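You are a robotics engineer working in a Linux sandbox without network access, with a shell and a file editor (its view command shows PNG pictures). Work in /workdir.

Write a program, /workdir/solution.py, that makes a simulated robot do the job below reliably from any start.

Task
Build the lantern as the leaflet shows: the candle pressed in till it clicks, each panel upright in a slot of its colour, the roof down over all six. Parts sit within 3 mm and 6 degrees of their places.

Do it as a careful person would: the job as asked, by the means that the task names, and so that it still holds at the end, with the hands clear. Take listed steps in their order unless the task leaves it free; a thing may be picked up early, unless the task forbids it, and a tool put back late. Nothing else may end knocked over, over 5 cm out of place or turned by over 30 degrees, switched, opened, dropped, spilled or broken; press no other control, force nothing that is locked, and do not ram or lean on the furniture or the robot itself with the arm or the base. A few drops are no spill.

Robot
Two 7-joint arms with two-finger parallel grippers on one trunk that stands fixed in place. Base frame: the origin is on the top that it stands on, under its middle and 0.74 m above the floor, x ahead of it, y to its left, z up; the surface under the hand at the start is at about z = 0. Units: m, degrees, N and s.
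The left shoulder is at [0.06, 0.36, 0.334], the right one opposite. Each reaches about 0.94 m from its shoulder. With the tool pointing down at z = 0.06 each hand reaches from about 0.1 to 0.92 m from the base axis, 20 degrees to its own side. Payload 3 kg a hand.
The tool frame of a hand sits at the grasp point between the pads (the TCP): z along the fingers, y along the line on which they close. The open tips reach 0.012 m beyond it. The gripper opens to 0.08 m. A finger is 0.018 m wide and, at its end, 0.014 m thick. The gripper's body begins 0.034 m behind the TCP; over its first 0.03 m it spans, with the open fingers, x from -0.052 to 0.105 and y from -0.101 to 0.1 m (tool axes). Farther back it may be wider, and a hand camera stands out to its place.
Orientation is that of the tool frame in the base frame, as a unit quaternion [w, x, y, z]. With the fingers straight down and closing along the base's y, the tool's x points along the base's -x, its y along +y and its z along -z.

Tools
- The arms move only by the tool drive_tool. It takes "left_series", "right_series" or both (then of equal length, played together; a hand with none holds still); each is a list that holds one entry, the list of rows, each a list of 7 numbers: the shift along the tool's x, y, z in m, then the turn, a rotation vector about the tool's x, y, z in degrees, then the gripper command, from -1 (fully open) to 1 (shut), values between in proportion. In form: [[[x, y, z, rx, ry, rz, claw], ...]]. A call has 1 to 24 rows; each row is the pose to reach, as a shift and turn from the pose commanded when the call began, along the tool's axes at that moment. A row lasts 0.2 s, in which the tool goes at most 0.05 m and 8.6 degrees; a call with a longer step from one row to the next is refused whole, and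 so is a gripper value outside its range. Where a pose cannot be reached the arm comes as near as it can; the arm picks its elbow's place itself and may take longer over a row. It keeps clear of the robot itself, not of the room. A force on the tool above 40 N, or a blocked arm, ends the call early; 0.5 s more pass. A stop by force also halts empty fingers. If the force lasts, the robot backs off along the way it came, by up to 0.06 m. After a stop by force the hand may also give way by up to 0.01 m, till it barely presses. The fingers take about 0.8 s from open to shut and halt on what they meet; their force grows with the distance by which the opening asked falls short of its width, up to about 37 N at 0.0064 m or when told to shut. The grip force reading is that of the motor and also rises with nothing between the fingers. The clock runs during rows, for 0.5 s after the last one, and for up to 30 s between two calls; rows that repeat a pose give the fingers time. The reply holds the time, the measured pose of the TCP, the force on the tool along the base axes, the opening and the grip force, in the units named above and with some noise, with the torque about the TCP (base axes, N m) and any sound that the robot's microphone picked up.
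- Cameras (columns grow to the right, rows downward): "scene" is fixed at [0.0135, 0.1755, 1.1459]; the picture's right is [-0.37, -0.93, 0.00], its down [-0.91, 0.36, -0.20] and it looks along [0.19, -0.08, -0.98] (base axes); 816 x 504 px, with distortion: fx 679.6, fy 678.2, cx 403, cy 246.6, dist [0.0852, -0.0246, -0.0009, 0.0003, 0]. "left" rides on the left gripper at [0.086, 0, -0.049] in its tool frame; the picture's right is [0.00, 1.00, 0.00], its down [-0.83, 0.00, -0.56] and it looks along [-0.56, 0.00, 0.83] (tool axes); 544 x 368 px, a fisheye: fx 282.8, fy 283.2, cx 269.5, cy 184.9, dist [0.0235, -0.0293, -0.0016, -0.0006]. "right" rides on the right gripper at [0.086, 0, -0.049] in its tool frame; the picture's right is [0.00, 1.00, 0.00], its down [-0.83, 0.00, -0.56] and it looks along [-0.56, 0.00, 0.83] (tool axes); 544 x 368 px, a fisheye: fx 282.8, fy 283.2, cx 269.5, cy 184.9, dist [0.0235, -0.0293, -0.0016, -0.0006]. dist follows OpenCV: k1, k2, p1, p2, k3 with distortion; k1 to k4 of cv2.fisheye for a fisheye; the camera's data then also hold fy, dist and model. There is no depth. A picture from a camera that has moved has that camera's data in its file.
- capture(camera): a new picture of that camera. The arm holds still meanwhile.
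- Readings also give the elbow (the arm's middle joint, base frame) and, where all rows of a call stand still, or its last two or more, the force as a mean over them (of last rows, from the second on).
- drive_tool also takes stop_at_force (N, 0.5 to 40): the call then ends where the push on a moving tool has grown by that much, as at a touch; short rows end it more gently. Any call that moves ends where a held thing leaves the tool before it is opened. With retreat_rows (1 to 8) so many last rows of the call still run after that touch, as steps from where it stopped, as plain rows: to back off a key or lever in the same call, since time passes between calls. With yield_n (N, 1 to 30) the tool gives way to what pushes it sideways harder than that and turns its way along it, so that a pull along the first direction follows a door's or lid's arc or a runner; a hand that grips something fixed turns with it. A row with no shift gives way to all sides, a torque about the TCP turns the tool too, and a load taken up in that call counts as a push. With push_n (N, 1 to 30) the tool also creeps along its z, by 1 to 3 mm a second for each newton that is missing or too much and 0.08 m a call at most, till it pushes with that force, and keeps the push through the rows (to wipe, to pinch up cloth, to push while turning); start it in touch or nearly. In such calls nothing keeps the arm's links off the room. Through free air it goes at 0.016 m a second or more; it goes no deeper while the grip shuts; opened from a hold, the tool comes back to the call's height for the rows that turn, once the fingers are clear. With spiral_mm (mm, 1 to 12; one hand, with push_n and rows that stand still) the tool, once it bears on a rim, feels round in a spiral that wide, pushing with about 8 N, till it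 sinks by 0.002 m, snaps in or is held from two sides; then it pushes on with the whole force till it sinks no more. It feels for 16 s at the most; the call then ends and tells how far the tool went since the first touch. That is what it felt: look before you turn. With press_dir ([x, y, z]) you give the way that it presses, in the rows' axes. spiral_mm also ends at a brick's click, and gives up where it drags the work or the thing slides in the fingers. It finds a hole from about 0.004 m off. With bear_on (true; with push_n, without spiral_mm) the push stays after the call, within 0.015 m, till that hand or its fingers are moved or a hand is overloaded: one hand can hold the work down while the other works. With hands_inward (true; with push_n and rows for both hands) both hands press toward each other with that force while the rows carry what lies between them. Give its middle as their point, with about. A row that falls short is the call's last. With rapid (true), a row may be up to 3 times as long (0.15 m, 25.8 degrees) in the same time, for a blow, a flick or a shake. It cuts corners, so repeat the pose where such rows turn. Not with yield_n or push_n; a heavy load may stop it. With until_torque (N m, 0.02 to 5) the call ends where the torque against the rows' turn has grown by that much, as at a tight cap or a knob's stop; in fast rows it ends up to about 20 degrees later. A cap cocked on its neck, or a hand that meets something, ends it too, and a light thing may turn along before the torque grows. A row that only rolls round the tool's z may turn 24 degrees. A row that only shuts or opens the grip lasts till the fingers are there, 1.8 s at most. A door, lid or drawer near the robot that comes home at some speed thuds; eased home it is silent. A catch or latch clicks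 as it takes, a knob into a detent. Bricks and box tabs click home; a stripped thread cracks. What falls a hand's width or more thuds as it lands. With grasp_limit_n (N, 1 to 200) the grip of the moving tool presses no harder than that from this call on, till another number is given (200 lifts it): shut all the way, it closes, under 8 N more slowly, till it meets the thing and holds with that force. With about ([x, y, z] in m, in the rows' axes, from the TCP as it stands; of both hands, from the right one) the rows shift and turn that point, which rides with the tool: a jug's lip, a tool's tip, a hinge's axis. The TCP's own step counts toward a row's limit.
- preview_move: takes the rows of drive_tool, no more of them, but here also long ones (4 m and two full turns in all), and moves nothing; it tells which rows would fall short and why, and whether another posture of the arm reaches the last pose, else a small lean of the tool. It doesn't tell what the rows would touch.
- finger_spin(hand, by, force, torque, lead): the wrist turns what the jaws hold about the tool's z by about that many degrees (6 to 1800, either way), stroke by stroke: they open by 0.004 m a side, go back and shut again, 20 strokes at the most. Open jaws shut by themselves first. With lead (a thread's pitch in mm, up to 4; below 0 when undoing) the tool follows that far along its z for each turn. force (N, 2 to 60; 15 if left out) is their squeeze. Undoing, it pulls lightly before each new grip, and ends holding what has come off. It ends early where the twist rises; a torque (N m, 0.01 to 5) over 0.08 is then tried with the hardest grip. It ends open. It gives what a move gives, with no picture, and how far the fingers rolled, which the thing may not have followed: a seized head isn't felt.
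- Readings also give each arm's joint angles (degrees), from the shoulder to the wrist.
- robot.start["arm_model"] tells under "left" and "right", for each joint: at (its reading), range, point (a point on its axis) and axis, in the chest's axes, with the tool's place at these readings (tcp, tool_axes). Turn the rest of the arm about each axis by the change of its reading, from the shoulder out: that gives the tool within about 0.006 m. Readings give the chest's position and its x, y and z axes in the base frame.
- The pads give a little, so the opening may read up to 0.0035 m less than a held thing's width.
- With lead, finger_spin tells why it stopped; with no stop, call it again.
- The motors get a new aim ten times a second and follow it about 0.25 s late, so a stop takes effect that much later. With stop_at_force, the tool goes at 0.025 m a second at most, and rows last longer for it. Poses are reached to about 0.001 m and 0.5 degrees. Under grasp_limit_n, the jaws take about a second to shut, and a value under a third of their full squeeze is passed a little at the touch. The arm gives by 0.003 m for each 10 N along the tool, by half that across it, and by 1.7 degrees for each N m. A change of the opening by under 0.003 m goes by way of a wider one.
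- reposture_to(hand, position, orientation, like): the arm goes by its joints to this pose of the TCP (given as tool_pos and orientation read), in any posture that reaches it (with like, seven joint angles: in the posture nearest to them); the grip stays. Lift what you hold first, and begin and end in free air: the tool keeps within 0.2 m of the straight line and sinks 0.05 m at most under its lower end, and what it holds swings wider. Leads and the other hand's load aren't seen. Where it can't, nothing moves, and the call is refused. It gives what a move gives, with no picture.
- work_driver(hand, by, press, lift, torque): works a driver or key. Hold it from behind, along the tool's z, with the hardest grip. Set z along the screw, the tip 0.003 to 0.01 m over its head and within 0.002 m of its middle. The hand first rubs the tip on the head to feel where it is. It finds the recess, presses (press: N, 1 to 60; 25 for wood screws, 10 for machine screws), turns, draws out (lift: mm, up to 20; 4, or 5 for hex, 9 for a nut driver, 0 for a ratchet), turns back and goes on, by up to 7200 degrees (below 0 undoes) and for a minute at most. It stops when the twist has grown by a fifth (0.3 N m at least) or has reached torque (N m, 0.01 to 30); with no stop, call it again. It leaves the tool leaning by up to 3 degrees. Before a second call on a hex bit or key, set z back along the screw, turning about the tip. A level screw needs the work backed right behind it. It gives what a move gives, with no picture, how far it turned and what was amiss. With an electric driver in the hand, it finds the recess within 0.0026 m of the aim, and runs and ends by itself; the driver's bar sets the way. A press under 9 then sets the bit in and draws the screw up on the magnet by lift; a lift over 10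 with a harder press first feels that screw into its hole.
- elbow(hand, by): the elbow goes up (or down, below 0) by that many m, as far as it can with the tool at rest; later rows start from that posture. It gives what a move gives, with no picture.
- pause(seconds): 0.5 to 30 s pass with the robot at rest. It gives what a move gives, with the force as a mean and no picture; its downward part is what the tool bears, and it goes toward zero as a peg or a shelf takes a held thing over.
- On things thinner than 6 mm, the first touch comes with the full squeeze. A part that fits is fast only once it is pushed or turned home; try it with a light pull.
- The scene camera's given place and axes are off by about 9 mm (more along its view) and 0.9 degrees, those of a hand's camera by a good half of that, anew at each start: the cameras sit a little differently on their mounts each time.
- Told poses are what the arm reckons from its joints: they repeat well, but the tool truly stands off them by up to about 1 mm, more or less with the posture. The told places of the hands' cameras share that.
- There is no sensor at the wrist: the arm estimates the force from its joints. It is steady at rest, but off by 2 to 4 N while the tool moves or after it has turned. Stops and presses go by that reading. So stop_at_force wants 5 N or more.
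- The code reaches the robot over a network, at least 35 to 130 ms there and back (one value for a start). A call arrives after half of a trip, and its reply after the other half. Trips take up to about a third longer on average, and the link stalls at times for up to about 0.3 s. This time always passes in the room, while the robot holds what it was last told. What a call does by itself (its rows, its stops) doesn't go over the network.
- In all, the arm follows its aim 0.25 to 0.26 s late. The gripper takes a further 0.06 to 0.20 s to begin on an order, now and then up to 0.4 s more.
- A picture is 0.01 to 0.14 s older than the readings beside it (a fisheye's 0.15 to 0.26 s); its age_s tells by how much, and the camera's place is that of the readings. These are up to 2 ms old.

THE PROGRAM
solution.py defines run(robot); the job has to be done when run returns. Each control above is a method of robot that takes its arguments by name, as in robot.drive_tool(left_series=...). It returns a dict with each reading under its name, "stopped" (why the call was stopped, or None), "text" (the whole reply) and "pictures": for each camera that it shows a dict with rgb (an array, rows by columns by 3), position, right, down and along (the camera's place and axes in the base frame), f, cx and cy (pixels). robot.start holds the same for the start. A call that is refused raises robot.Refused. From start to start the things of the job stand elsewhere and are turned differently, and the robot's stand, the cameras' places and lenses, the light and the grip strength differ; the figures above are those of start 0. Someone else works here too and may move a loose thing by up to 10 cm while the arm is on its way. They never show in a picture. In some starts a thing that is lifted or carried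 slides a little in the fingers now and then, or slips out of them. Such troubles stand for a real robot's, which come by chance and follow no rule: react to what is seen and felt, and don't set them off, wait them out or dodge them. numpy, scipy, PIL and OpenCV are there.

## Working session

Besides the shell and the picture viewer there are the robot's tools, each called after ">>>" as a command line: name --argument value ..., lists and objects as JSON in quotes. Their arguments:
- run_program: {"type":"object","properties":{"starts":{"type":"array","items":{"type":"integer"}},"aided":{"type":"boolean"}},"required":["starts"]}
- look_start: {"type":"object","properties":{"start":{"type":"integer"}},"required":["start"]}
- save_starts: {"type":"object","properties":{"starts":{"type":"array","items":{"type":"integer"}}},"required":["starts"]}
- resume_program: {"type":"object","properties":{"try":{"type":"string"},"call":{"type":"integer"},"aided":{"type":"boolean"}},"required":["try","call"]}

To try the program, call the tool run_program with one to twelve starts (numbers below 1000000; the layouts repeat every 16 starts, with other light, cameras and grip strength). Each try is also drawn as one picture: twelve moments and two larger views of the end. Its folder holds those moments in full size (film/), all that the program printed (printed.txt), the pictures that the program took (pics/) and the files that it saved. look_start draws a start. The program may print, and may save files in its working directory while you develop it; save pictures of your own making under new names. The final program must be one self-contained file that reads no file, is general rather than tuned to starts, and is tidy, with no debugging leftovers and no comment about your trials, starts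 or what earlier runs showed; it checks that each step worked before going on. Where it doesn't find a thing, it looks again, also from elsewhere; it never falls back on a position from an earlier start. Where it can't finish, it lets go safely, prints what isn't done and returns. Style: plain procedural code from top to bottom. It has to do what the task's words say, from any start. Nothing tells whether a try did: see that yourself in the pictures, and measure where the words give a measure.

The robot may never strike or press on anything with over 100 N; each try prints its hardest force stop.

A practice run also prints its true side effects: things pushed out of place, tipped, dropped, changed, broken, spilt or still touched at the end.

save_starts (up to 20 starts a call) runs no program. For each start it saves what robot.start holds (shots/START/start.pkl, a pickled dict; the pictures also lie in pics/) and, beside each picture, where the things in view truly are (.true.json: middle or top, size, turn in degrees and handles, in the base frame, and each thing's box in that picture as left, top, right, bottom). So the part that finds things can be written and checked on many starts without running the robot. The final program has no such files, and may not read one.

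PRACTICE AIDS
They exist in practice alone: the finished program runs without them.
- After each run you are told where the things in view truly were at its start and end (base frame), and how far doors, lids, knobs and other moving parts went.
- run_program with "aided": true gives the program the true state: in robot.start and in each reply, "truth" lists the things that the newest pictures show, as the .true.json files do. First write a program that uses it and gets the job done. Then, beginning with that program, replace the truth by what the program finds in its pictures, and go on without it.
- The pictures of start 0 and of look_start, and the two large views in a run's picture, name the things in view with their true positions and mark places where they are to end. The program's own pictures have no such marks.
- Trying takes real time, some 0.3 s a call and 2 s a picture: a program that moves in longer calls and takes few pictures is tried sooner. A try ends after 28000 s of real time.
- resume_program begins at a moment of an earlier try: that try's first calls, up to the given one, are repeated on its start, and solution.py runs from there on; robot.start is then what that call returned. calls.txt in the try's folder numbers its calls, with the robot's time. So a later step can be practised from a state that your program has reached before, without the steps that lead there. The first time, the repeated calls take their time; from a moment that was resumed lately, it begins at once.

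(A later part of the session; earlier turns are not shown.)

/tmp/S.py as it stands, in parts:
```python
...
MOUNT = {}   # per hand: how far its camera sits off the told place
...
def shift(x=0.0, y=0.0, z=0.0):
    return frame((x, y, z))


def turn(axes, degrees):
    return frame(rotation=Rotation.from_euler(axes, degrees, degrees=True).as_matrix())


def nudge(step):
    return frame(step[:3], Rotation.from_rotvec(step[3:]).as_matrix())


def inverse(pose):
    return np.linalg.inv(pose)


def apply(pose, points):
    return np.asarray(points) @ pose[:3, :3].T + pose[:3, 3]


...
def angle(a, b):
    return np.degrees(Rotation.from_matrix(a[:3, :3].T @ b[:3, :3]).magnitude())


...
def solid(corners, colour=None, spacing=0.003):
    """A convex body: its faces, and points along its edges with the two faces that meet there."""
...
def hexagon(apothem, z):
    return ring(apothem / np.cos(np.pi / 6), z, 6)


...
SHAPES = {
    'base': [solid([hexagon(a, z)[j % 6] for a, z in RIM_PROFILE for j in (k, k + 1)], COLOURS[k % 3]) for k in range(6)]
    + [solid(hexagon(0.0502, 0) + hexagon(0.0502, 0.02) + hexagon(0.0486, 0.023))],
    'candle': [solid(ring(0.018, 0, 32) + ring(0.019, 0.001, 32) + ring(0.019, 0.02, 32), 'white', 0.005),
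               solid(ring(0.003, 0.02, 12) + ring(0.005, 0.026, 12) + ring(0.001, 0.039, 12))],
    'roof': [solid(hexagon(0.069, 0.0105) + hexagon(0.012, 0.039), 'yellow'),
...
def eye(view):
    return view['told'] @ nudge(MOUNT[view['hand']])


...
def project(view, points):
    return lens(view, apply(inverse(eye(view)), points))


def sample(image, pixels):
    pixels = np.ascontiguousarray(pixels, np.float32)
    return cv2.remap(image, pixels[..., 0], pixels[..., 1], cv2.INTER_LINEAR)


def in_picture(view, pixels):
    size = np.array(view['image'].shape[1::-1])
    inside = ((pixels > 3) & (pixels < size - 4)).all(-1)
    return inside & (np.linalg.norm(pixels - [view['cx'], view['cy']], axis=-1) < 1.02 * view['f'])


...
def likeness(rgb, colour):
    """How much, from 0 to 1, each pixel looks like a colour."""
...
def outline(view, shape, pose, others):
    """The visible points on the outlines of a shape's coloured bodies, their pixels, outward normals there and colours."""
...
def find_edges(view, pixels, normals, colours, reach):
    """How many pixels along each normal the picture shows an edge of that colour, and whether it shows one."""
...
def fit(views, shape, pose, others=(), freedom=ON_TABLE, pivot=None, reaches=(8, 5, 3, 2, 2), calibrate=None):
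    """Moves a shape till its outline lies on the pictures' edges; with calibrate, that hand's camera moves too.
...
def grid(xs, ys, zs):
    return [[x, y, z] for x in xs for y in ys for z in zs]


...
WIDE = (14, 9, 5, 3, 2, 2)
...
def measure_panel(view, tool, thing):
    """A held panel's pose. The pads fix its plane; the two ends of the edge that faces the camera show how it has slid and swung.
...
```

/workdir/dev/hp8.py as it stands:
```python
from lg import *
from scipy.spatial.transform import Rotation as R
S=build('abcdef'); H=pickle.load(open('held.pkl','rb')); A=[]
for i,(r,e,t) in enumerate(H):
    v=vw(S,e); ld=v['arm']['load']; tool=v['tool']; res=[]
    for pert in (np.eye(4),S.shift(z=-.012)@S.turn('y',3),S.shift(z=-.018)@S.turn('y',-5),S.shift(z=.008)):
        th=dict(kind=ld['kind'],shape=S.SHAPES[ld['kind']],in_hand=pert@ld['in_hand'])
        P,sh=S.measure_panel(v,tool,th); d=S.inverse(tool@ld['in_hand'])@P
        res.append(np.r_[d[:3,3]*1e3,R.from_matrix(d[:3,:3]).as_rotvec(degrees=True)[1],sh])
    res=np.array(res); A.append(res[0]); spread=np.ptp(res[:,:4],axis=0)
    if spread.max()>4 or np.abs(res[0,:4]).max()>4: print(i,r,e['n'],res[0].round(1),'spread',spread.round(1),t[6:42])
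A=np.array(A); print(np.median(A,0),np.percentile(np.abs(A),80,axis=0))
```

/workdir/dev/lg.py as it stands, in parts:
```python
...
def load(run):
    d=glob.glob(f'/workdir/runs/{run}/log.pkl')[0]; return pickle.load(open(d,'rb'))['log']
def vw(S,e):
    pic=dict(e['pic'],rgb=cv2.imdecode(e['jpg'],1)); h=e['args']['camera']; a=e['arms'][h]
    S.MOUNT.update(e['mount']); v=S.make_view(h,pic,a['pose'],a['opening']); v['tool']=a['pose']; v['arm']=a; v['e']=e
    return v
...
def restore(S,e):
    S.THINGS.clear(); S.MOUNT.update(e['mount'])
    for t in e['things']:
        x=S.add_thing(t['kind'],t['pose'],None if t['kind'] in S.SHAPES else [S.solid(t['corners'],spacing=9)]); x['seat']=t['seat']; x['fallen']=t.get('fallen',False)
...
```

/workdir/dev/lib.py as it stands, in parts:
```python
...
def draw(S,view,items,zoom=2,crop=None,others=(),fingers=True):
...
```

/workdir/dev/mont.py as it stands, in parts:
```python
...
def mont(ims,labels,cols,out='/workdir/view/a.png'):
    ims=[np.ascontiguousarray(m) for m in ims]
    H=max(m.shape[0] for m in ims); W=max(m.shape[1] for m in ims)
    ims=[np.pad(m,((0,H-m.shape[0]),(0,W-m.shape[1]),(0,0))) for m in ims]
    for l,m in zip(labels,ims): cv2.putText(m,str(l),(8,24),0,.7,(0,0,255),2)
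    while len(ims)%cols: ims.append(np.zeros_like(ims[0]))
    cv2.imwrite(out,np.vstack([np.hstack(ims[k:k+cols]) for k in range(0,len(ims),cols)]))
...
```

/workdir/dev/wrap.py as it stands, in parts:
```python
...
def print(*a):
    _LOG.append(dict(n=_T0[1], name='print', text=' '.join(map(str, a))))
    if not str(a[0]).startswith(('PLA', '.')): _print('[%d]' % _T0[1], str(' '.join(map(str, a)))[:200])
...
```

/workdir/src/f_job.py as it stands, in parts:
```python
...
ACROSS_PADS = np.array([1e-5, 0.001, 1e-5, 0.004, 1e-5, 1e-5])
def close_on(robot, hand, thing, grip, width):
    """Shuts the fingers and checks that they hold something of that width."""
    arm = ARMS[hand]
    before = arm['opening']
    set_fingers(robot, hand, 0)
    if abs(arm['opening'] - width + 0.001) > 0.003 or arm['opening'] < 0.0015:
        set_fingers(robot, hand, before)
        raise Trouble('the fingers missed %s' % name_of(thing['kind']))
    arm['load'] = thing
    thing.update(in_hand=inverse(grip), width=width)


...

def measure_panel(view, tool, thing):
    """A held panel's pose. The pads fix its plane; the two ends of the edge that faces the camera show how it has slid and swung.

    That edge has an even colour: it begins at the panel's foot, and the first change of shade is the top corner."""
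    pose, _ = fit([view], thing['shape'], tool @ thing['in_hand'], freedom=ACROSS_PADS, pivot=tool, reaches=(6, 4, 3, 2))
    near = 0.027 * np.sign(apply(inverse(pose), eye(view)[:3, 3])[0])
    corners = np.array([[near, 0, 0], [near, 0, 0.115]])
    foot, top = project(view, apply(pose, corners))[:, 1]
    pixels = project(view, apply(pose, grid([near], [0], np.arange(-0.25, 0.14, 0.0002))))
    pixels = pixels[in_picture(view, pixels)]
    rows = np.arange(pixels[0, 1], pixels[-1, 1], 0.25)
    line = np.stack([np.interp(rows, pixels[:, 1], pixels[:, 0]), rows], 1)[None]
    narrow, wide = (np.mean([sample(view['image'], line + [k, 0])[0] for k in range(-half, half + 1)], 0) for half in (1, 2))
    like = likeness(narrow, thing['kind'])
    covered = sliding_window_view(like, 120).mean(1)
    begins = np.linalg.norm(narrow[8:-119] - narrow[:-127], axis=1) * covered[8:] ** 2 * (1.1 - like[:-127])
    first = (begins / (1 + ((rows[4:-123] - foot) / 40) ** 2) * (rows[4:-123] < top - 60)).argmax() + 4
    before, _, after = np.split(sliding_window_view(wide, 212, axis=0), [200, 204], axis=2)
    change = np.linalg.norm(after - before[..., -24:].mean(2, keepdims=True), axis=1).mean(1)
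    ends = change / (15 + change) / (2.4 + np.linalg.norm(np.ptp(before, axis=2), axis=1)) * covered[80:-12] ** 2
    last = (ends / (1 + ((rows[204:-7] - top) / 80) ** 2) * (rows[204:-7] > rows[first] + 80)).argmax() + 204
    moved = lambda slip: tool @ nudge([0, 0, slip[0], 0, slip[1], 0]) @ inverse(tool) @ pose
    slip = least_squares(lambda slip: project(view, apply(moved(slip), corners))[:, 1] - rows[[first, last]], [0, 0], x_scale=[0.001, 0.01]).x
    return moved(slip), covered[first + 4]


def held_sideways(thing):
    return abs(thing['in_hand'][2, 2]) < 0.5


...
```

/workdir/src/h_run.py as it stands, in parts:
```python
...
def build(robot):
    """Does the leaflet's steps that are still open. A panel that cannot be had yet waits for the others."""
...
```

```bash
cd /workdir/dev; cat > hp11.py <<'E'
from lg import *
S=build('abcdef'); H=pickle.load(open('held.pkl','rb')); ims=[]; idx=list(map(int,sys.argv[1:]))
for i in idx:
    r,e,t=H[i]; v=vw(S,e); ld=v['arm']['load']; tool=v['tool']
    P,sh=S.measure_panel(v,tool,dict(kind=ld['kind'],shape=S.SHAPES[ld['kind']],in_hand=ld['in_hand']))
    im=cv2.resize(np.ascontiguousarray(v['rgb'][:,190:350,::-1]),None,fx=2,fy=2,interpolation=cv2.INTER_CUBIC)
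    for p in S.project(v,S.apply(P,S.grid((-.027,.027),[0],(0,.115)))):
        q=((p-[190,0]+.5)*2-.5).round().astype(int); cv2.line(im,(q[0]-40,q[1]),(q[0]-20,q[1]),(0,255,255),1)
    ims.append(im)
mont(ims,idx,len(ims))
E
python hp11.py 72 73 79 141 143 153
```

```text
(no output)
```

View /workdir/view/a.png

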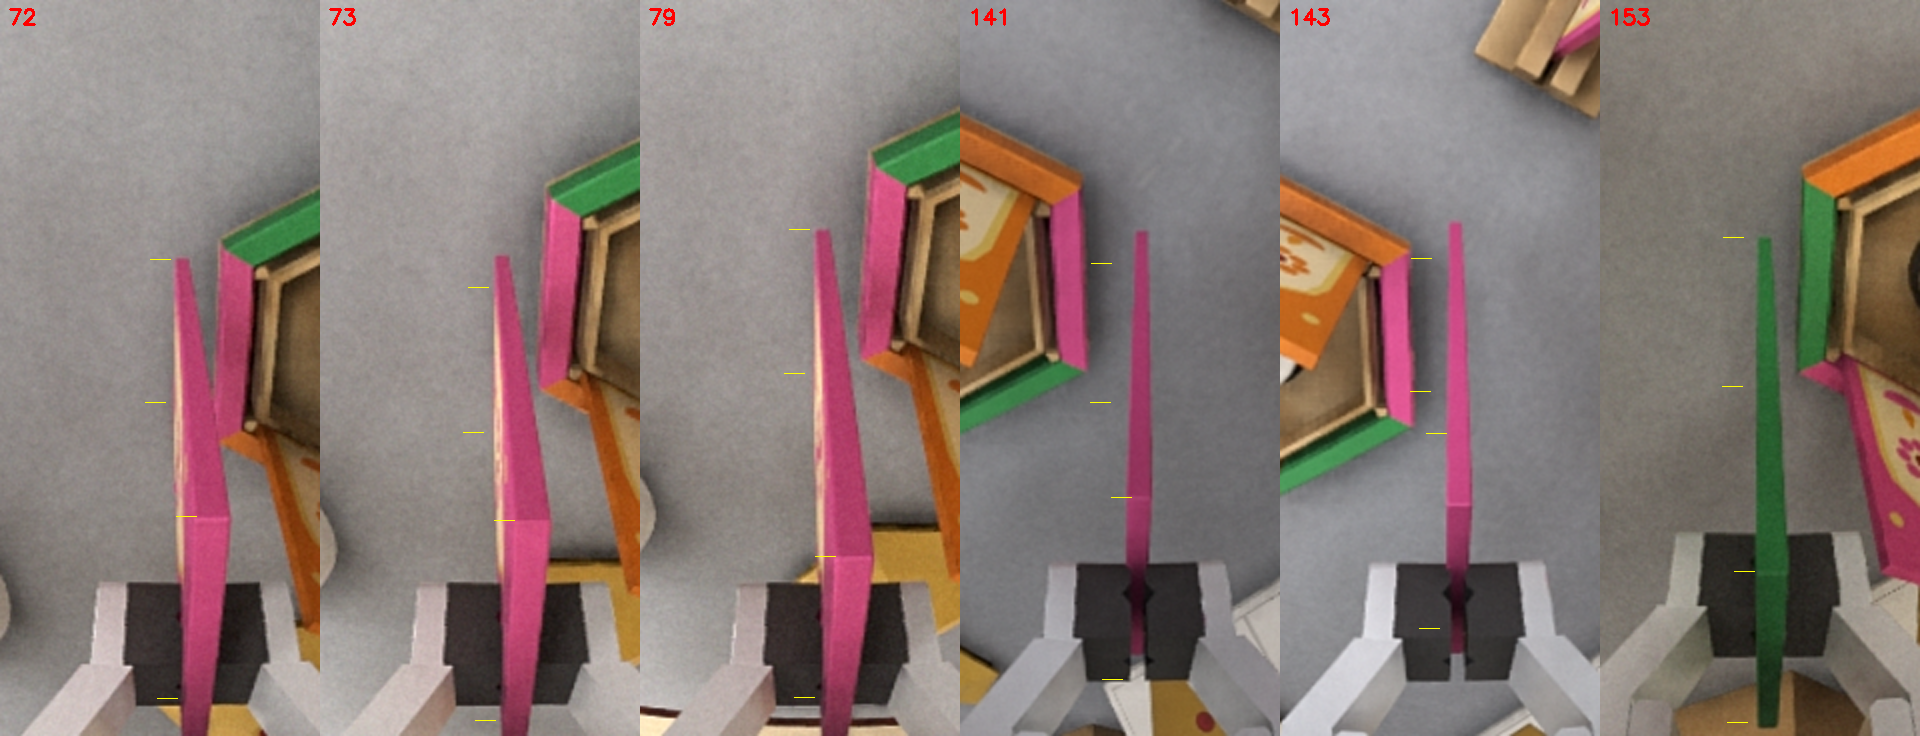

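```bash
cd /workdir; python - <<'E'
s=open('src/f_job.py').read()
a=s.index('def measure_panel'); b=s.index('def held_sideways')
s=s[:a]+'''def edge_ends(view, pixels, colour, foot, top):
    """The rows at which a panel's edge begins and ends along a line of pixels, given where they are expected, and how well it shows.

    The edge has an even colour, so the first change of shade after its foot is the top corner."""
    rows = np.arange(pixels[0, 1], pixels[-1, 1], 0.25)
    strip = sample(view['image'], np.stack([np.interp(rows, pixels[:, 1], pixels[:, 0]), rows], 1)[:, None] + np.outer(range(-4, 5), [1, 0]))
    thirds = strip.reshape(-1, 3, 3, 3).mean(2)
    like = likeness(thirds, colour)
    covered = sliding_window_view(like, 120, axis=0).mean(2)
    begins = (np.linalg.norm(thirds[8:-119] - thirds[:-127], axis=2) * covered[8:] ** 2 * (1.1 - like[:-127])).max(1)
    first = (begins / (1 + ((rows[4:-123] - foot) / 40) ** 2) * (rows[4:-123] < top - 60)).argmax() + 4
    before, _, after = np.split(sliding_window_view(strip[:, 2:7].mean(1), 212, axis=0), [200, 204], axis=2)
    change = np.linalg.norm(after - before[..., -24:].mean(2, keepdims=True), axis=1).mean(1)
    ends = change / (15 + change) / (2.4 + np.linalg.norm(np.ptp(before, axis=2), axis=1)) * covered[80:-12, 1] ** 2
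    last = (ends / (1 + ((rows[204:-7] - top) / 80) ** 2) * (rows[204:-7] > rows[first] + 80)).argmax() + 204
    return rows[[first, last]], like[first:last, 1].mean()


def measure_panel(view, tool, thing):
    """A held panel's pose. The pads fix its plane; the two ends of the edge that faces the camera show how it has slid and swung."""
    pose = tool @ thing['in_hand']
    near = 0.027 * np.sign(apply(inverse(pose), eye(view)[:3, 3])[0])
    ends = lambda pose: project(view, apply(pose, [[near, 0, 0], [near, 0, 0.115]]))[:, 1]
    moved = lambda slip: tool @ nudge([0, 0, slip[0], 0, slip[1], 0]) @ inverse(tool) @ pose
    for reaches in (WIDE, (4, 3, 2)):
        pose, _ = fit([view], thing['shape'], pose, freedom=ACROSS_PADS, pivot=tool, reaches=reaches)
        pixels = project(view, apply(pose, grid([near], [0], np.arange(-0.25, 0.14, 0.0005))))
        seen, share = edge_ends(view, pixels[in_picture(view, pixels)], thing['kind'], *ends(pose))
        pose = moved(least_squares(lambda slip: ends(moved(slip)) - seen, [0, 0], x_scale=[0.001, 0.01]).x)
    return pose, share


'''+s[b:]
open('src/f_job.py','w').write(s)
E
cd dev; python hp8.py | cut -c1-120;  python hp11.py 72 73 79 141 143 153
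```

```text
0 018_start0 88 [  0.6   0.4 -14.1  -0.4   1. ] spread [0.8 0.1 2.5 0.9] orange [-0.0032  0.0004 -0.0033] 1.8
1 018_start0 125 [  4.4   0.  -10.7  -2.2   1. ] spread [0.8 0.1 2.3 0.8] orange [-0.0001  0.0002 -0.0001] 0.1
72 022_start101 187 [ 11.6  -1.9 -17.2  -4.8   1. ] spread [0.9 0.3 4.9 1.3] pink [ 0.0152 -0.0023 -0.0037] 8.135
73 022_start101 194 [ -4.3   0.2 -12.8   2.5   0.9] spread [0.8 0.2 2.3 0.7] pink [-0.0072  0.0003  0.0061] 3.759
74 022_start101 201 [  5.   -0.  -18.4  -1.8   0.9] spread [0.9 0.3 3.1 0.9] pink [ 0.0096  0.0003 -0.0048] 5.216
75 022_start101 208 [ -5.1  -0.2 -13.1   2.8   0.9] spread [0.8 0.4 2.2 0.7] pink [-0.0088 -0.0002  0.0036] 4.764
76 022_start101 215 [  7.5   0.1 -15.7  -3.4   0.9] spread [0.9 0.3 3.7 1.2] pink [ 0.0118  0.0003 -0.0029] 6.412
77 022_start101 222 [ -4.5  -0.  -12.    2.3   1. ] spread [0.7 0.1 2.1 0.8] pink [-0.0058 -0.      0.0041] 3.207
78 022_start101 229 [  5.5   0.2 -16.   -2.8   1. ] spread [1.3 0.6 3.  1. ] pink [ 0.01    0.0001 -0.003 ] 5.582
79 022_start101 236 [ -4.2   0.  -11.8   1.9   1. ] spread [0.7 0.3 2.  0.8] pink [0.0022 0.0001 0.0006] 1.175449
80 022_start102 80 [-4.1 -0.3 -0.2  2.4  1. ] spread [0.8 0.8 2.7 1.3] orange [-0.0042 -0.0008  0.    ] 2.4
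83 022_start102 149 [ 2.3  0.2 -4.2 -1.3  1. ] spread [0.6 0.1 2.5 1.2] orange [ 0.0025  0.0002 -0.0035] 1.4
132 024_start110 107 [  0.7  -0.3 -12.9  -0.4   1. ] spread [0.9 0.3 2.6 1. ] pink [ 0.0052 -0.0004 -0.0022] 2.956
133 024_start110 132 [ -4.5   0.4 -11.3   2.2   1. ] spread [0.8 0.1 2.2 0.8] pink [ 0.0002  0.0004 -0.0014] 0.242
134 024_start110 139 [-8.1 -0.4 -9.   4.2  1. ] spread [0.8 0.1 2.3 0.8] pink [-0.0029 -0.0002  0.001 ] 1.625
135 024_start110 146 [-10.5   0.2  -9.    5.6   1. ] spread [1.1 0.1 2.8 0.9] pink [-0.0048  0.0002  0.0017] 2.687
136 024_start110 153 [-9.3 -0.4 -9.8  5.3  1. ] spread [1.2 0.1 2.8 0.8] pink [-0.0036 -0.0002  0.002 ] 1.987
137 024_start110 179 [ -4.    0.5 -21.3   3.    1. ] spread [0.8 0.2 2.6 0.7] pink [ 0.0012  0.0005 -0.0081] 0.484
138 024_start110 203 [  0.5  -0.8 -13.9   0.1   1. ] spread [1.  0.1 2.9 0.7] pink [ 0.0054 -0.0005 -0.0015] 2.828
139 024_start110 228 [ -4.7   0.3 -12.3   2.4   1. ] spread [0.9 0.1 2.4 0.7] pink [0.001  0.0005 0.0005] 0.506156
140 024_start110 251 [ -7.2   0.  -14.7   3.7   1. ] spread [0.9 0.5 2.3 0.6] pink [-0.0011  0.0002 -0.001 ] 0.619
141 024_start110 276 [ -0.2  -1.6 -12.7   0.1   0.8] spread [24.8  0.2 13.1 14.4] pink [-0.0111 -0.0017 -0.0091] 5.773
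142 024_start110 284 [-17.8  -0.4   4.3   8.4   1. ] spread [33.   0.3 19.1 16.6] pink [-0.0115 -0.0003  0.0023] 5.419
143 024_start110 310 [ 23.8  -0.7 -15.8  -9.8   1. ] spread [48.4  0.6 27.9 24. ] pink [ 0.0137 -0.0001  0.0006] 6.644
144 024_start110 317 [15.9  0.2 -1.1 -7.6  1. ] spread [0.9 0.  5.4 1.9] pink [ 0.0151  0.0003 -0.0015] 7.227
[ 0.359  0.068 -0.458 -0.183  0.996] [1.507 0.623 1.78  0.869 0.998]
```

View /workdir/view/a.png

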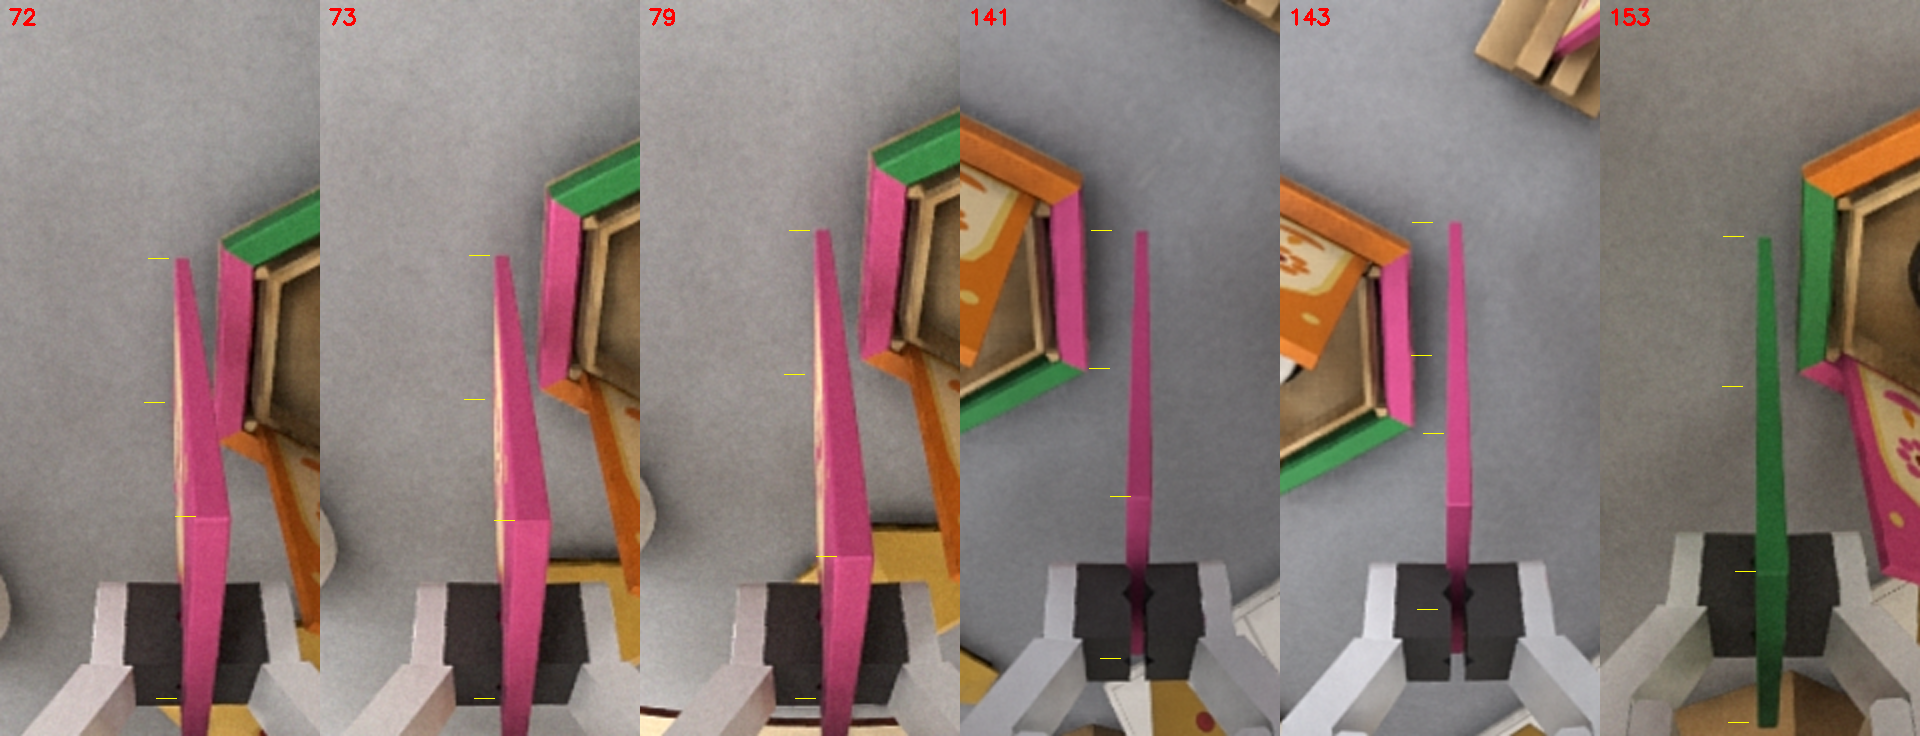

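```bash
cd /workdir; python - <<'E'
s=open('src/f_job.py').read()
s=s.replace("thing.update(in_hand=inverse(grip), width=width)","thing.update(grip=grip, in_hand=inverse(grip), width=width)")
s=s.replace("""    pose = tool @ thing['in_hand']
    near =""","""    pose = tool @ inverse(thing['grip'])
    near =""")
open('src/f_job.py','w').write(s)
E
cd dev; sed -i "s/in_hand=pert@ld\['in_hand'\])/grip=S.inverse(pert@(H[132][1]['arms']['left']['load'] if 132<i<151 else ld)['in_hand']))/; s/d=S.inverse(tool@ld\['in_hand'\])@P/d=S.inverse(tool@(H[132][1]['arms']['left']['load'] if 132<i<151 else ld)['in_hand'])@P/" hp8.py; python hp8.py | cut -c1-90 | tail -21
cat > hr1.py <<'E'
from lg import *
out=[]
for d in sorted(glob.glob('/workdir/runs/0[12]*/log.pkl')):
    r=d.split('/')[-2]
    try: L=load(r)
    except Exception as x: continue
    for i,e in enumerate(L):
        if e['name']=='capture' and 'arms' in e:
            ld=e['arms'][e['args']['camera']]['load']
            if ld and ld['kind'] in('roof','candle'):
                pr=[f for f in L[i+1:i+6] if f['n']==e['n'] and f['name']=='print' and f['text'].startswith('.held')]
                if pr:
                    e=dict(e); e['arms']={h:{k:v for k,v in a.items() if k in('pose','opening','load')} for h,a in e['arms'].items()}
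                    e.pop('reply',None); out.append((r,e,pr[0]['text']))
pickle.dump(out,open('held2.pkl','wb')); print(len(out))
E
python hr1.py; cat > hr2.py <<'E'
from lg import *
from scipy.spatial.transform import Rotation as R
S=build('abcdef'); H=pickle.load(open('held2.pkl','rb'))
for kind in('candle','roof'):
  A=[]
  for i,(r,e,t) in enumerate(H):
    restore(S,e); v=vw(S,e); ld=v['arm']['load']; tool=v['tool']; res=[]
    if ld['kind']!=kind: continue
    others=[x for x in S.THINGS if x['kind']!=kind]
    for dz in (0,-.004,-.008,-.012,-.016):
        P,(sh,)=S.fit([v],S.SHAPES[kind],S.shift(z=-dz)@tool@ld['in_hand'],others,S.IN_HAND,tool,S.WIDE); d=S.inverse(tool@ld['in_hand'])@P
        res.append(np.r_[d[:3,3]*1e3,S.angle(d,np.eye(4)),sh])
    res=np.array(res); A.append(np.c_[np.linalg.norm(res[:,:3]-res[0,:3],axis=1),res[:,4]])
    if np.abs(res[0,:4]).max()>2: print(kind,r,res[0].round(1))
  A=np.array(A); print(kind,len(A),'err median/max',np.median(A[:,:,0],0),A[:,:,0].max(0),'share',np.median(A[:,:,1],0),A[:,:,1].min(0))
E
python hr2.py
```

```text
83 022_start102 149 [ 2.3  0.2 -4.2 -1.3  1. ] spread [0.6 0.1 2.5 1.2] orange [ 0.0025  0
132 024_start110 107 [  0.7  -0.3 -12.9  -0.4   1. ] spread [0.9 0.3 2.6 1. ] pink [ 0.005
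133 024_start110 132 [  1.3  -0.  -13.6  -0.7   1. ] spread [0.9 0.1 2.6 1. ] pink [ 0.000
134 024_start110 139 [ -2.   -0.4 -12.8   1.1   1. ] spread [0.8 0.1 2.4 0.8] pink [-0.002
135 024_start110 146 [ -7.6  -0.1 -11.6   4.3   1. ] spread [1.  0.  2.4 0.7] pink [-0.004
136 024_start110 153 [-11.7  -0.5 -10.3   6.7   1. ] spread [1.5 0.1 3.3 0.9] pink [-0.003
137 024_start110 179 [-10.9   0.4 -19.9   6.2   1. ] spread [1.4 0.1 3.6 0.9] pink [ 0.001
138 024_start110 203 [ -5.   -0.4 -20.9   2.8   1. ] spread [0.8 0.2 2.5 0.7] pink [ 0.005
139 024_start110 228 [ -4.4   0.1 -20.9   2.5   1. ] spread [0.9 0.3 2.6 0.7] pink [0.001 
140 024_start110 251 [ -5.7  -0.3 -22.7   3.2   1. ] spread [0.9 0.1 2.5 0.7] pink [-0.001
141 024_start110 276 [ -0.1  -2.4 -22.2   0.1   1. ] spread [0.8 0.1 2.8 0.9] pink [-0.011
142 024_start110 284 [  1.1  -2.5 -21.1  -0.6   0.9] spread [0.7 0.1 3.  1. ] pink [-0.011
143 024_start110 310 [  3.5  -2.  -21.   -2.    1. ] spread [0.9 0.  3.  1. ] pink [ 0.013
144 024_start110 317 [  6.6  -1.4 -21.2  -3.7   1. ] spread [1.  0.  3.8 1.4] pink [ 0.015
145 024_start110 324 [  6.5  -1.4 -22.2  -3.7   1. ] spread [1.1 0.  4.  1.4] pink [ 0.001
146 024_start110 331 [ 10.5  -1.4 -21.7  -5.9   1. ] spread [1.1 0.1 5.  2. ] pink [ 0.004
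147 024_start110 338 [ 12.2  -1.6 -22.5  -6.9   1. ] spread [1.2 0.  5.5 2.3] pink [ 0.001
148 024_start110 345 [ 11.2  -1.5 -22.3  -6.4   1. ] spread [1.2 0.1 5.3 2.1] pink [-0.000
149 024_start110 352 [ 12.2  -1.4 -21.7  -7.    1. ] spread [1.2 0.  5.5 2.3] pink [ 0.001
150 024_start110 359 [ 12.7  -2.  -21.8  -7.2   1. ] spread [1.2 0.1 5.7 2.4] pink [ 0.000
[ 0.428  0.057 -0.51  -0.213  0.996] [1.786 0.671 2.447 1.006 0.998]
54
candle 018_start15 [0.7 1.4 2.1 0.3 0.9]
candle 020_start11 [ 1.7 -2.9  1.4  0.6  0.9]
candle 020_start11 [ 1.7 -2.9 -0.8  1.2  0.9]
candle 020_start11 [ 1.4 -2.2 -0.8  0.7  0.9]
candle 020_start6 [0.6 0.  0.3 3.9 0.8]
candle 020_start7 [1.1 0.3 0.8 2.2 0.9]
candle 35 err median/max [ 0.     0.463  6.344 13.359 17.466] [ 0.     5.214 11.786 16.976 20.697] share [0.882 0.844 0.367 0.222 0.538] [0.531 0.5   0.088 0.067 0.04 ]
roof 024_start109 [ 7.8 -2.9 -6.8  6.6  0.4]
roof 19 err median/max [ 0.     0.029  0.066  0.124 11.691] [ 0.     6.718 14.307 19.732 24.124] share [0.875 0.875 0.873 0.838 0.51 ] [0.437 0.212 0.153 0.053 0.04 ]
```

```bash
cd /workdir/dev; python lg.py 024_start109 228 251 | cut -c1-200; cat > hr3.py <<'E'
from lg import *
from scipy.spatial.transform import Rotation as R
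S=build('abcdef'); H=pickle.load(open('held2.pkl','rb')); ims=[]
r,e,t=[h for h in H if h[0]=='024_start109' and 'roof' in h[2]][0]
restore(S,e); v=vw(S,e); ld=v['arm']['load']; tool=v['tool']; others=[x for x in S.THINGS if x['kind']!='roof']; res=[]
for dz in (0,.007,.014):
  for sw in (0,-8,8):
    P,(sh,)=S.fit([v],S.SHAPES['roof'],S.shift(z=-dz)@tool@S.turn('y',sw)@ld['in_hand'],others,S.IN_HAND,tool,S.WIDE); d=S.inverse(tool@ld['in_hand'])@P
    print(dz,sw,(d[:3,3]*1e3).round(1),R.from_matrix(d[:3,:3]).as_rotvec(degrees=True).round(1),round(sh,2)); res.append((sh,P))
mont([draw(S,v,[(S.SHAPES['roof'],P)],zoom=1.7) for P in (res[0][1],max(res,key=lambda r:r[0])[1])],['first','best'],2)
E
python hr3.py
```

```text
228 capture left
228    fit ['roof'] [ 215.5 -394.3    0. ] 24.4 d [-2.1  0.5  0. ] [ 0.   0.  -2.5] [0.46]
229 drive l [0.2156, -0.3942, 0.0849] F [1.1, -0.4, -0.5] op 0.0458 t 417.9  
230 drive l [0.2157, -0.3953, 0.0538] F [0.3, 0.5, 0.7] op 0.0458 t 420.1  
231 drive l [0.2159, -0.3962, 0.0567] F [-0.4, -0.7, 3.3] op 0.0214 t 421.3  
232 drive l [0.2152, -0.3933, 0.0811] F [0.0, -0.8, -3.6] op 0.0214 t 422.4  
233 drive l [0.2155, -0.394, 0.1998] F [-0.4, -1.1, -2.0] op 0.0214 t 424.0  
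234 repos r [0.2612, -0.7809, 0.2762] F [0.8, 2.3, 1.2] op 0.0166 t 425.6  
235 repos l [0.3543, -0.2591, 0.2358] F [0.2, -0.1, -1.0] op 0.0211 t 427.6  
236 repos l [0.4793, -0.0562, 0.2122] F [-0.6, -0.6, -1.5] op 0.0211 t 429.5  
237 drive l [0.4791, -0.0564, 0.2129] F [-1.5, 1.0, -0.6] op 0.0211 t 430.6  
238 capture left
238    fit ['roof'] [485.1 -62.6 151.7] -22.4 d [ 7.8 -2.9 -6.8] [-2.6 -6.   0.6] [0.44]
238    >> .held roof [ 0.0078 -0.0029 -0.0068] 6.617995618985242 0.4365079365079365
238    fit ['base'] [ 349.6 -195.7    0. ] 96.6 d [-0.6 -0.4  0. ] [-0.   0.  -0.2] [0.58]
239 drive l [0.3483, -0.1953, 0.2043] F [2.6, 0.8, -2.1] op 0.0211 t 439.3  
240 drive l [0.3489, -0.195, 0.1858] F [-1.1, 0.3, 1.0] op 0.0211 t 441.0  
241 drive l [0.3494, -0.1958, 0.1757] F [-0.1, -0.1, -1.3] op 0.0211 t 442.9 stopped in row 7 (left hand): the force on the tool changed by as much as was asked; the commanded pose now lies on the row
242 drive l [0.3479, -0.1957, 0.1755] F [-1.1, -0.4, -2.8] op 0.0333 t 443.9  
243 drive l [0.3492, -0.1947, 0.2042] F [0.2, 0.8, -1.4] op 0.0333 t 444.8  
244 drive l [0.4804, -0.0583, 0.2203] F [-1.1, -0.2, -1.4] op 0.0333 t 447.2  
245 capture left
246 drive l [0.4803, -0.0585, 0.2193] F [-0.8, -0.5, -0.6] op 0.0333 t 448.0  
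247 repos r [0.2915, -0.7815, 0.2576] F [1.3, 0.7, 0.6] op 0.0166 t 449.4  
248 repos l [0.3823, -0.2529, 0.2542] F [-0.3, 0.9, 0.4] op 0.0333 t 451.2  
249 capture left
250 repos l [0.3826, -0.1393, 0.2548] F [0.2, -2.5, -1.0] op 0.0333 t 454.8  
251 capture left
251    fit ['base'] [ 349.3 -197.6    0. ] 96.9 d [-1.9  0.6 -0. ] [ 0.  -0.   0.3] [0.65 0.38]
251    fit ['roof'] [ 349.4 -197.7  113.3] -23.4 d [ 0.1 -0.1  0.3] [-0.3  0.  -0.3] [0.85 0.74]
251    >> PLACED roof [ 0.0001 -0.0001  0.0003] 0.4 [0.85 0.74]
0 0 [ 7.8 -2.9 -6.8] [-2.6 -6.   0.6] 0.44
0 -8 [-5.6  1.   1.7] [ 2.   6.1 -0. ] 0.02
0 8 [ 5.2 -2.7  1.2] [-3.  -7.7  0.4] 0.16
0.007 0 [ 5.8  0.2 -8.7] [ 0.3 -1.   0.1] 0.26
0.007 -8 [  0.5   0.1 -10.1] [0.8 2.3 0.2] 0.21
0.007 8 [ 8.  -3.1 -7.2] [-2.8 -6.6  0.6] 0.47
0.014 0 [ 2.8 -0.7 -9.7] [0.9 1.7 0.2] 0.26
0.014 -8 [  2.2  -0.  -10.5] [1.2 2.5 0.5] 0.27
0.014 8 [ 8.7 -3.9 -7.8] [-2.5 -6.7  0.7] 0.54
```

View /workdir/view/a.png

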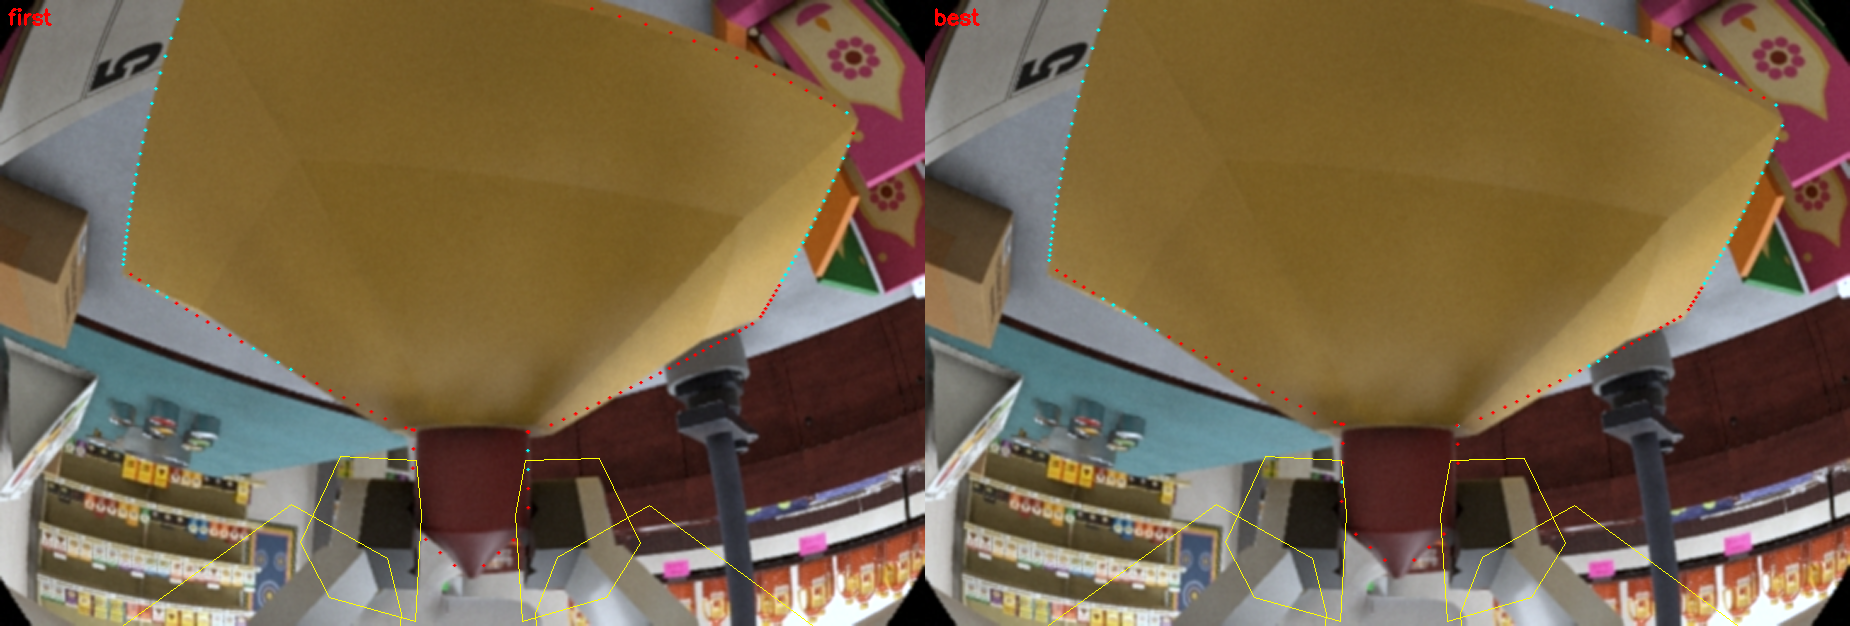

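```bash
cd /workdir/dev; cat > rf1.py <<'E'
from lg import *
out=[]
for d in sorted(glob.glob('/workdir/runs/0[12]*/log.pkl')):
    r=d.split('/')[-2]
    try: L=load(r)
    except Exception as x: continue
    for i,e in enumerate(L):
        if e['name']=='capture' and 'arms' in e:
            f=[f for f in L[i+1:i+6] if f['n']==e['n'] and f['name']=='fit' and f['kind']==['roof'] and len(f['shares'])<=2]
            if f:
                e=dict(e); e['arms']={h:{k:v for k,v in a.items() if k in('pose','opening','load')} for h,a in e['arms'].items()}
                e.pop('reply',None); out.append((r,e,f[0]))
pickle.dump(out,open('roofs.pkl','wb')); print(len(out))
print([(r[:3]+r[9:],round(float(f['shares'][-1]),2)) for r,e,f in out if f['shares'][-1]<.7])
E
python rf1.py; cat > rf2.py <<'E'
from lg import *
S=build('abcdef'); H=pickle.load(open('roofs.pkl','rb')); ims=[]
el=[]
for r,e,f in H:
    restore(S,e); v=vw(S,e); c=S.apply(S.inverse(f['pose']),S.eye(v)[:3,3]); el.append(np.degrees(np.arctan2(c[2]-.02,np.hypot(*c[:2]))))
o=np.argsort(el); print(np.round(np.array(el)[o]))
for i in o[[0,2,4,7]]:
    r,e,f=H[i]; restore(S,e); v=vw(S,e); ims.append(draw(S,v,[(S.SHAPES['roof'],f['pose'])],zoom=3,crop=800,fingers=False))
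mont(ims,o[[0,2,4,7]],2)
E
python rf2.py
```

```text
73
[('0188', 0.64), ('01911', 0.61), ('02011', 0.55), ('022105', 0.7), ('022105', 0.69), ('023101', 0.57), ('024109', 0.46), ('024109', 0.44)]
[19. 24. 29. 29. 30. 31. 31. 32. 32. 32. 33. 33. 34. 35. 40. 40. 43. 44. 44. 45. 45. 45. 46. 46. 47. 47. 48. 48. 48. 48. 48. 48. 49. 49. 49. 49. 49. 49. 50. 55. 56. 56. 56. 57. 62. 63. 64. 68. 68.
 69. 70. 73. 73. 74. 74. 74. 75. 76. 76. 76. 76. 78. 79. 79. 79. 79. 79. 79. 79. 79. 80. 81. 82.]
```

View /workdir/view/a.png

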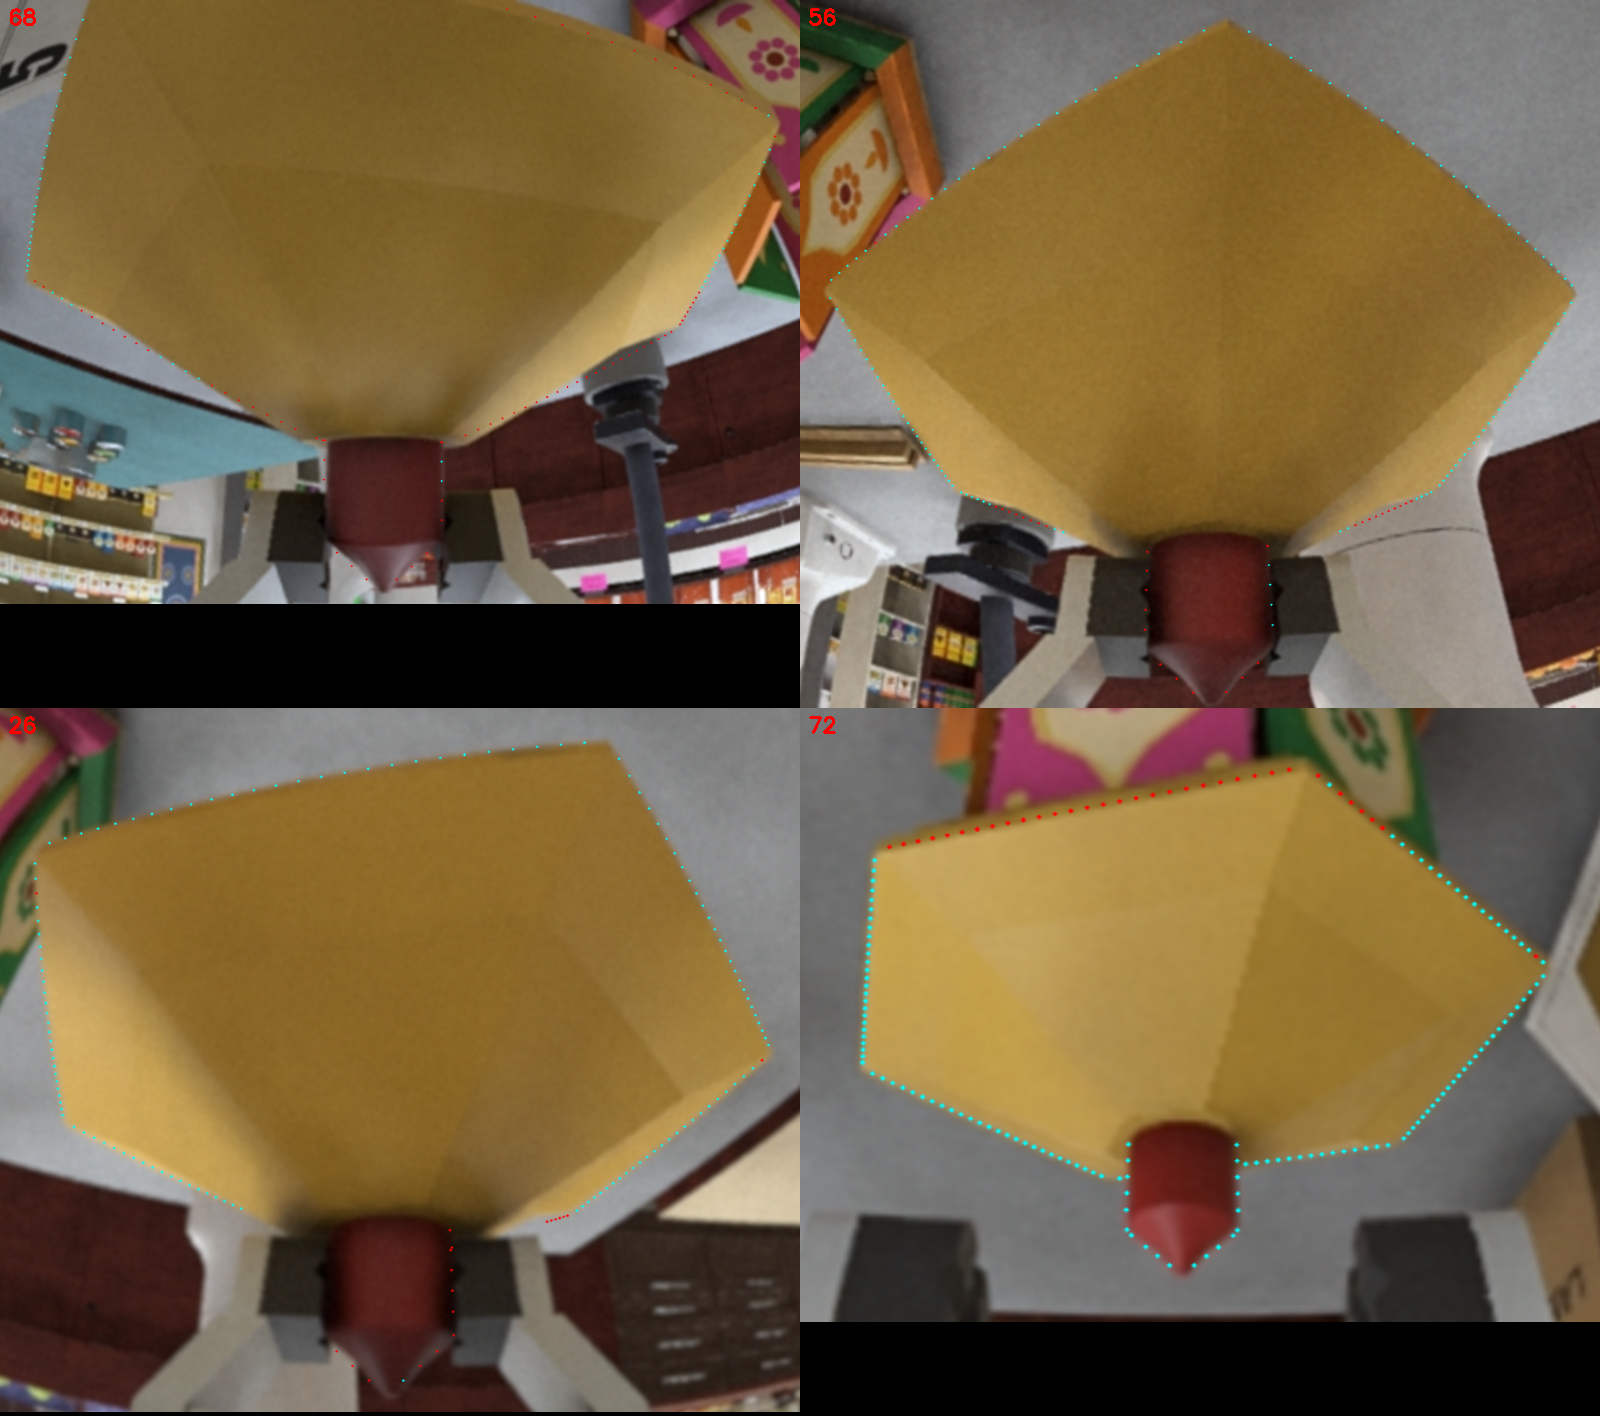

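```bash
cd /workdir/dev; cat > rf3.py <<'E'
from lg import *
import multiprocessing as mp
S=build('abcdef'); H=pickle.load(open('roofs.pkl','rb')); V=[]
for r,e,f in H:
    restore(S,e); v=vw(S,e); ld=v['arm']['load']; c=S.apply(S.inverse(f['pose']),S.eye(v)[:3,3])
    if np.degrees(np.arctan2(c[2]-.02,np.hypot(*c[:2])))<50 or len(V)%4==0: V.append((v,f['pose'],dict(S.MOUNT),bool(ld)))
def shape(p):
    a0,z0,zf,a1,z1,a2,z2=np.array(p)/1e3; s1=(z1-z0)/(a0-a1); s2=(z2-z1)/(a1-a2)
    return [S.solid(S.hexagon(a0,zf)+S.hexagon(a0,z0)+S.hexagon(a2,z0+s1*(a0-a2)),'yellow'),
            S.solid(S.hexagon(a1+.01,z1-.01*s2)+S.hexagon(a2,z2),'yellow'),S.SHAPES['roof'][-1]]
def score(sh):
    out=[]
    for v,P,M,held in V:
        S.MOUNT.update(M)
        P,_=S.fit([v],sh,P,(),S.IN_HAND if held else S.ON_TABLE,v['tool'] if held else None,(8,5,3,2))
        pts,uv,n,col=S.outline(v,sh,P,[]); off,found=S.find_edges(v,uv,n,col,3); out.append(np.mean(found*np.exp(-off**2/2/.8**2)))
    return np.array(out)
def ev(p): return score(shape(p)).mean()
if __name__=='__main__':
    print(len(V),'old',score(S.SHAPES['roof']).mean())
    p=np.array([69,10.5,7.5,45,19,14,39.]); best=ev(p); print(best)
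    with mp.Pool(4) as pool:
        for step in (1,1,.5,.5,.25):
            for k in range(7):
                c=[p+np.eye(7)[k]*step*m*[.5,.5,1,2,1,1,1][k] for m in (-2,-1,1,2)]; s=pool.map(ev,c)
                if max(s)>best: best=max(s); p=c[int(np.argmax(s))]
            print(step,p,round(best,3),flush=True)
    print(np.sort(score(shape(p))).round(2)[:10],np.sort(score(S.SHAPES['roof'])).round(2)[:10])
E
time OMP_NUM_THREADS=1 python rf3.py
```

```text
42 old 0.7307757475027754
0.7276233364564136
1 [69.  11.   9.5 49.  20.  12.  40. ] 0.776
1 [69.  11.   9.5 49.  20.  10.  42. ] 0.777
0.5 [69.   11.25 10.   49.   20.   10.   42.  ] 0.783
0.5 [69.   11.25 10.   49.   20.   10.   42.  ] 0.783
0.25 [69.   11.25 10.   49.   20.   10.25 42.  ] 0.784
[0.56 0.59 0.6  0.66 0.68 0.69 0.69 0.69 0.71 0.72] [0.38 0.48 0.49 0.49 0.55 0.63 0.65 0.65 0.67 0.67]
real	0m45.469s
user	1m24.451s
sys	0m0.247s
```

```bash
cd /workdir/dev; sed -i 's/a0,z0,zf,a1,z1,a2,z2=/a0,z0,zf,a1,z1,a2,z2,aL=/; s/S.solid(S.hexagon(a0,zf)+/S.solid(S.hexagon(aL,zf)+/; s/p=np.array(\[69,10.5,7.5,45,19,14,39.\])/p=np.array([69,11,float(sys.argv[1]),49,20,12,40.,float(sys.argv[2])])/; s/range(7):/range(8):/; s/np.eye(7)/np.eye(8)/; s/\[.5,.5,1,2,1,1,1\]/[.5,.5,1,2,1,1,1,1]/; s/(1,1,.5,.5,.25)/(1,1,.5)/' rf3.py; export OMP_NUM_THREADS=1; python rf3.py 0 62 | tail -2; python rf3.py 6 67 | tail -2
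```

```text
0.5 [69.  11.5  1.  51.  20.  15.  40.  61.5] 0.791
[0.47 0.65 0.66 0.68 0.72 0.72 0.72 0.73 0.74 0.74] [0.38 0.48 0.49 0.49 0.55 0.63 0.65 0.65 0.67 0.67]
0.5 [69.  11.5  5.5 50.  19.5 15.  40.  66. ] 0.789
[0.59 0.61 0.63 0.64 0.7  0.72 0.72 0.73 0.74 0.75] [0.38 0.48 0.49 0.49 0.55 0.63 0.65 0.65 0.67 0.67]
```

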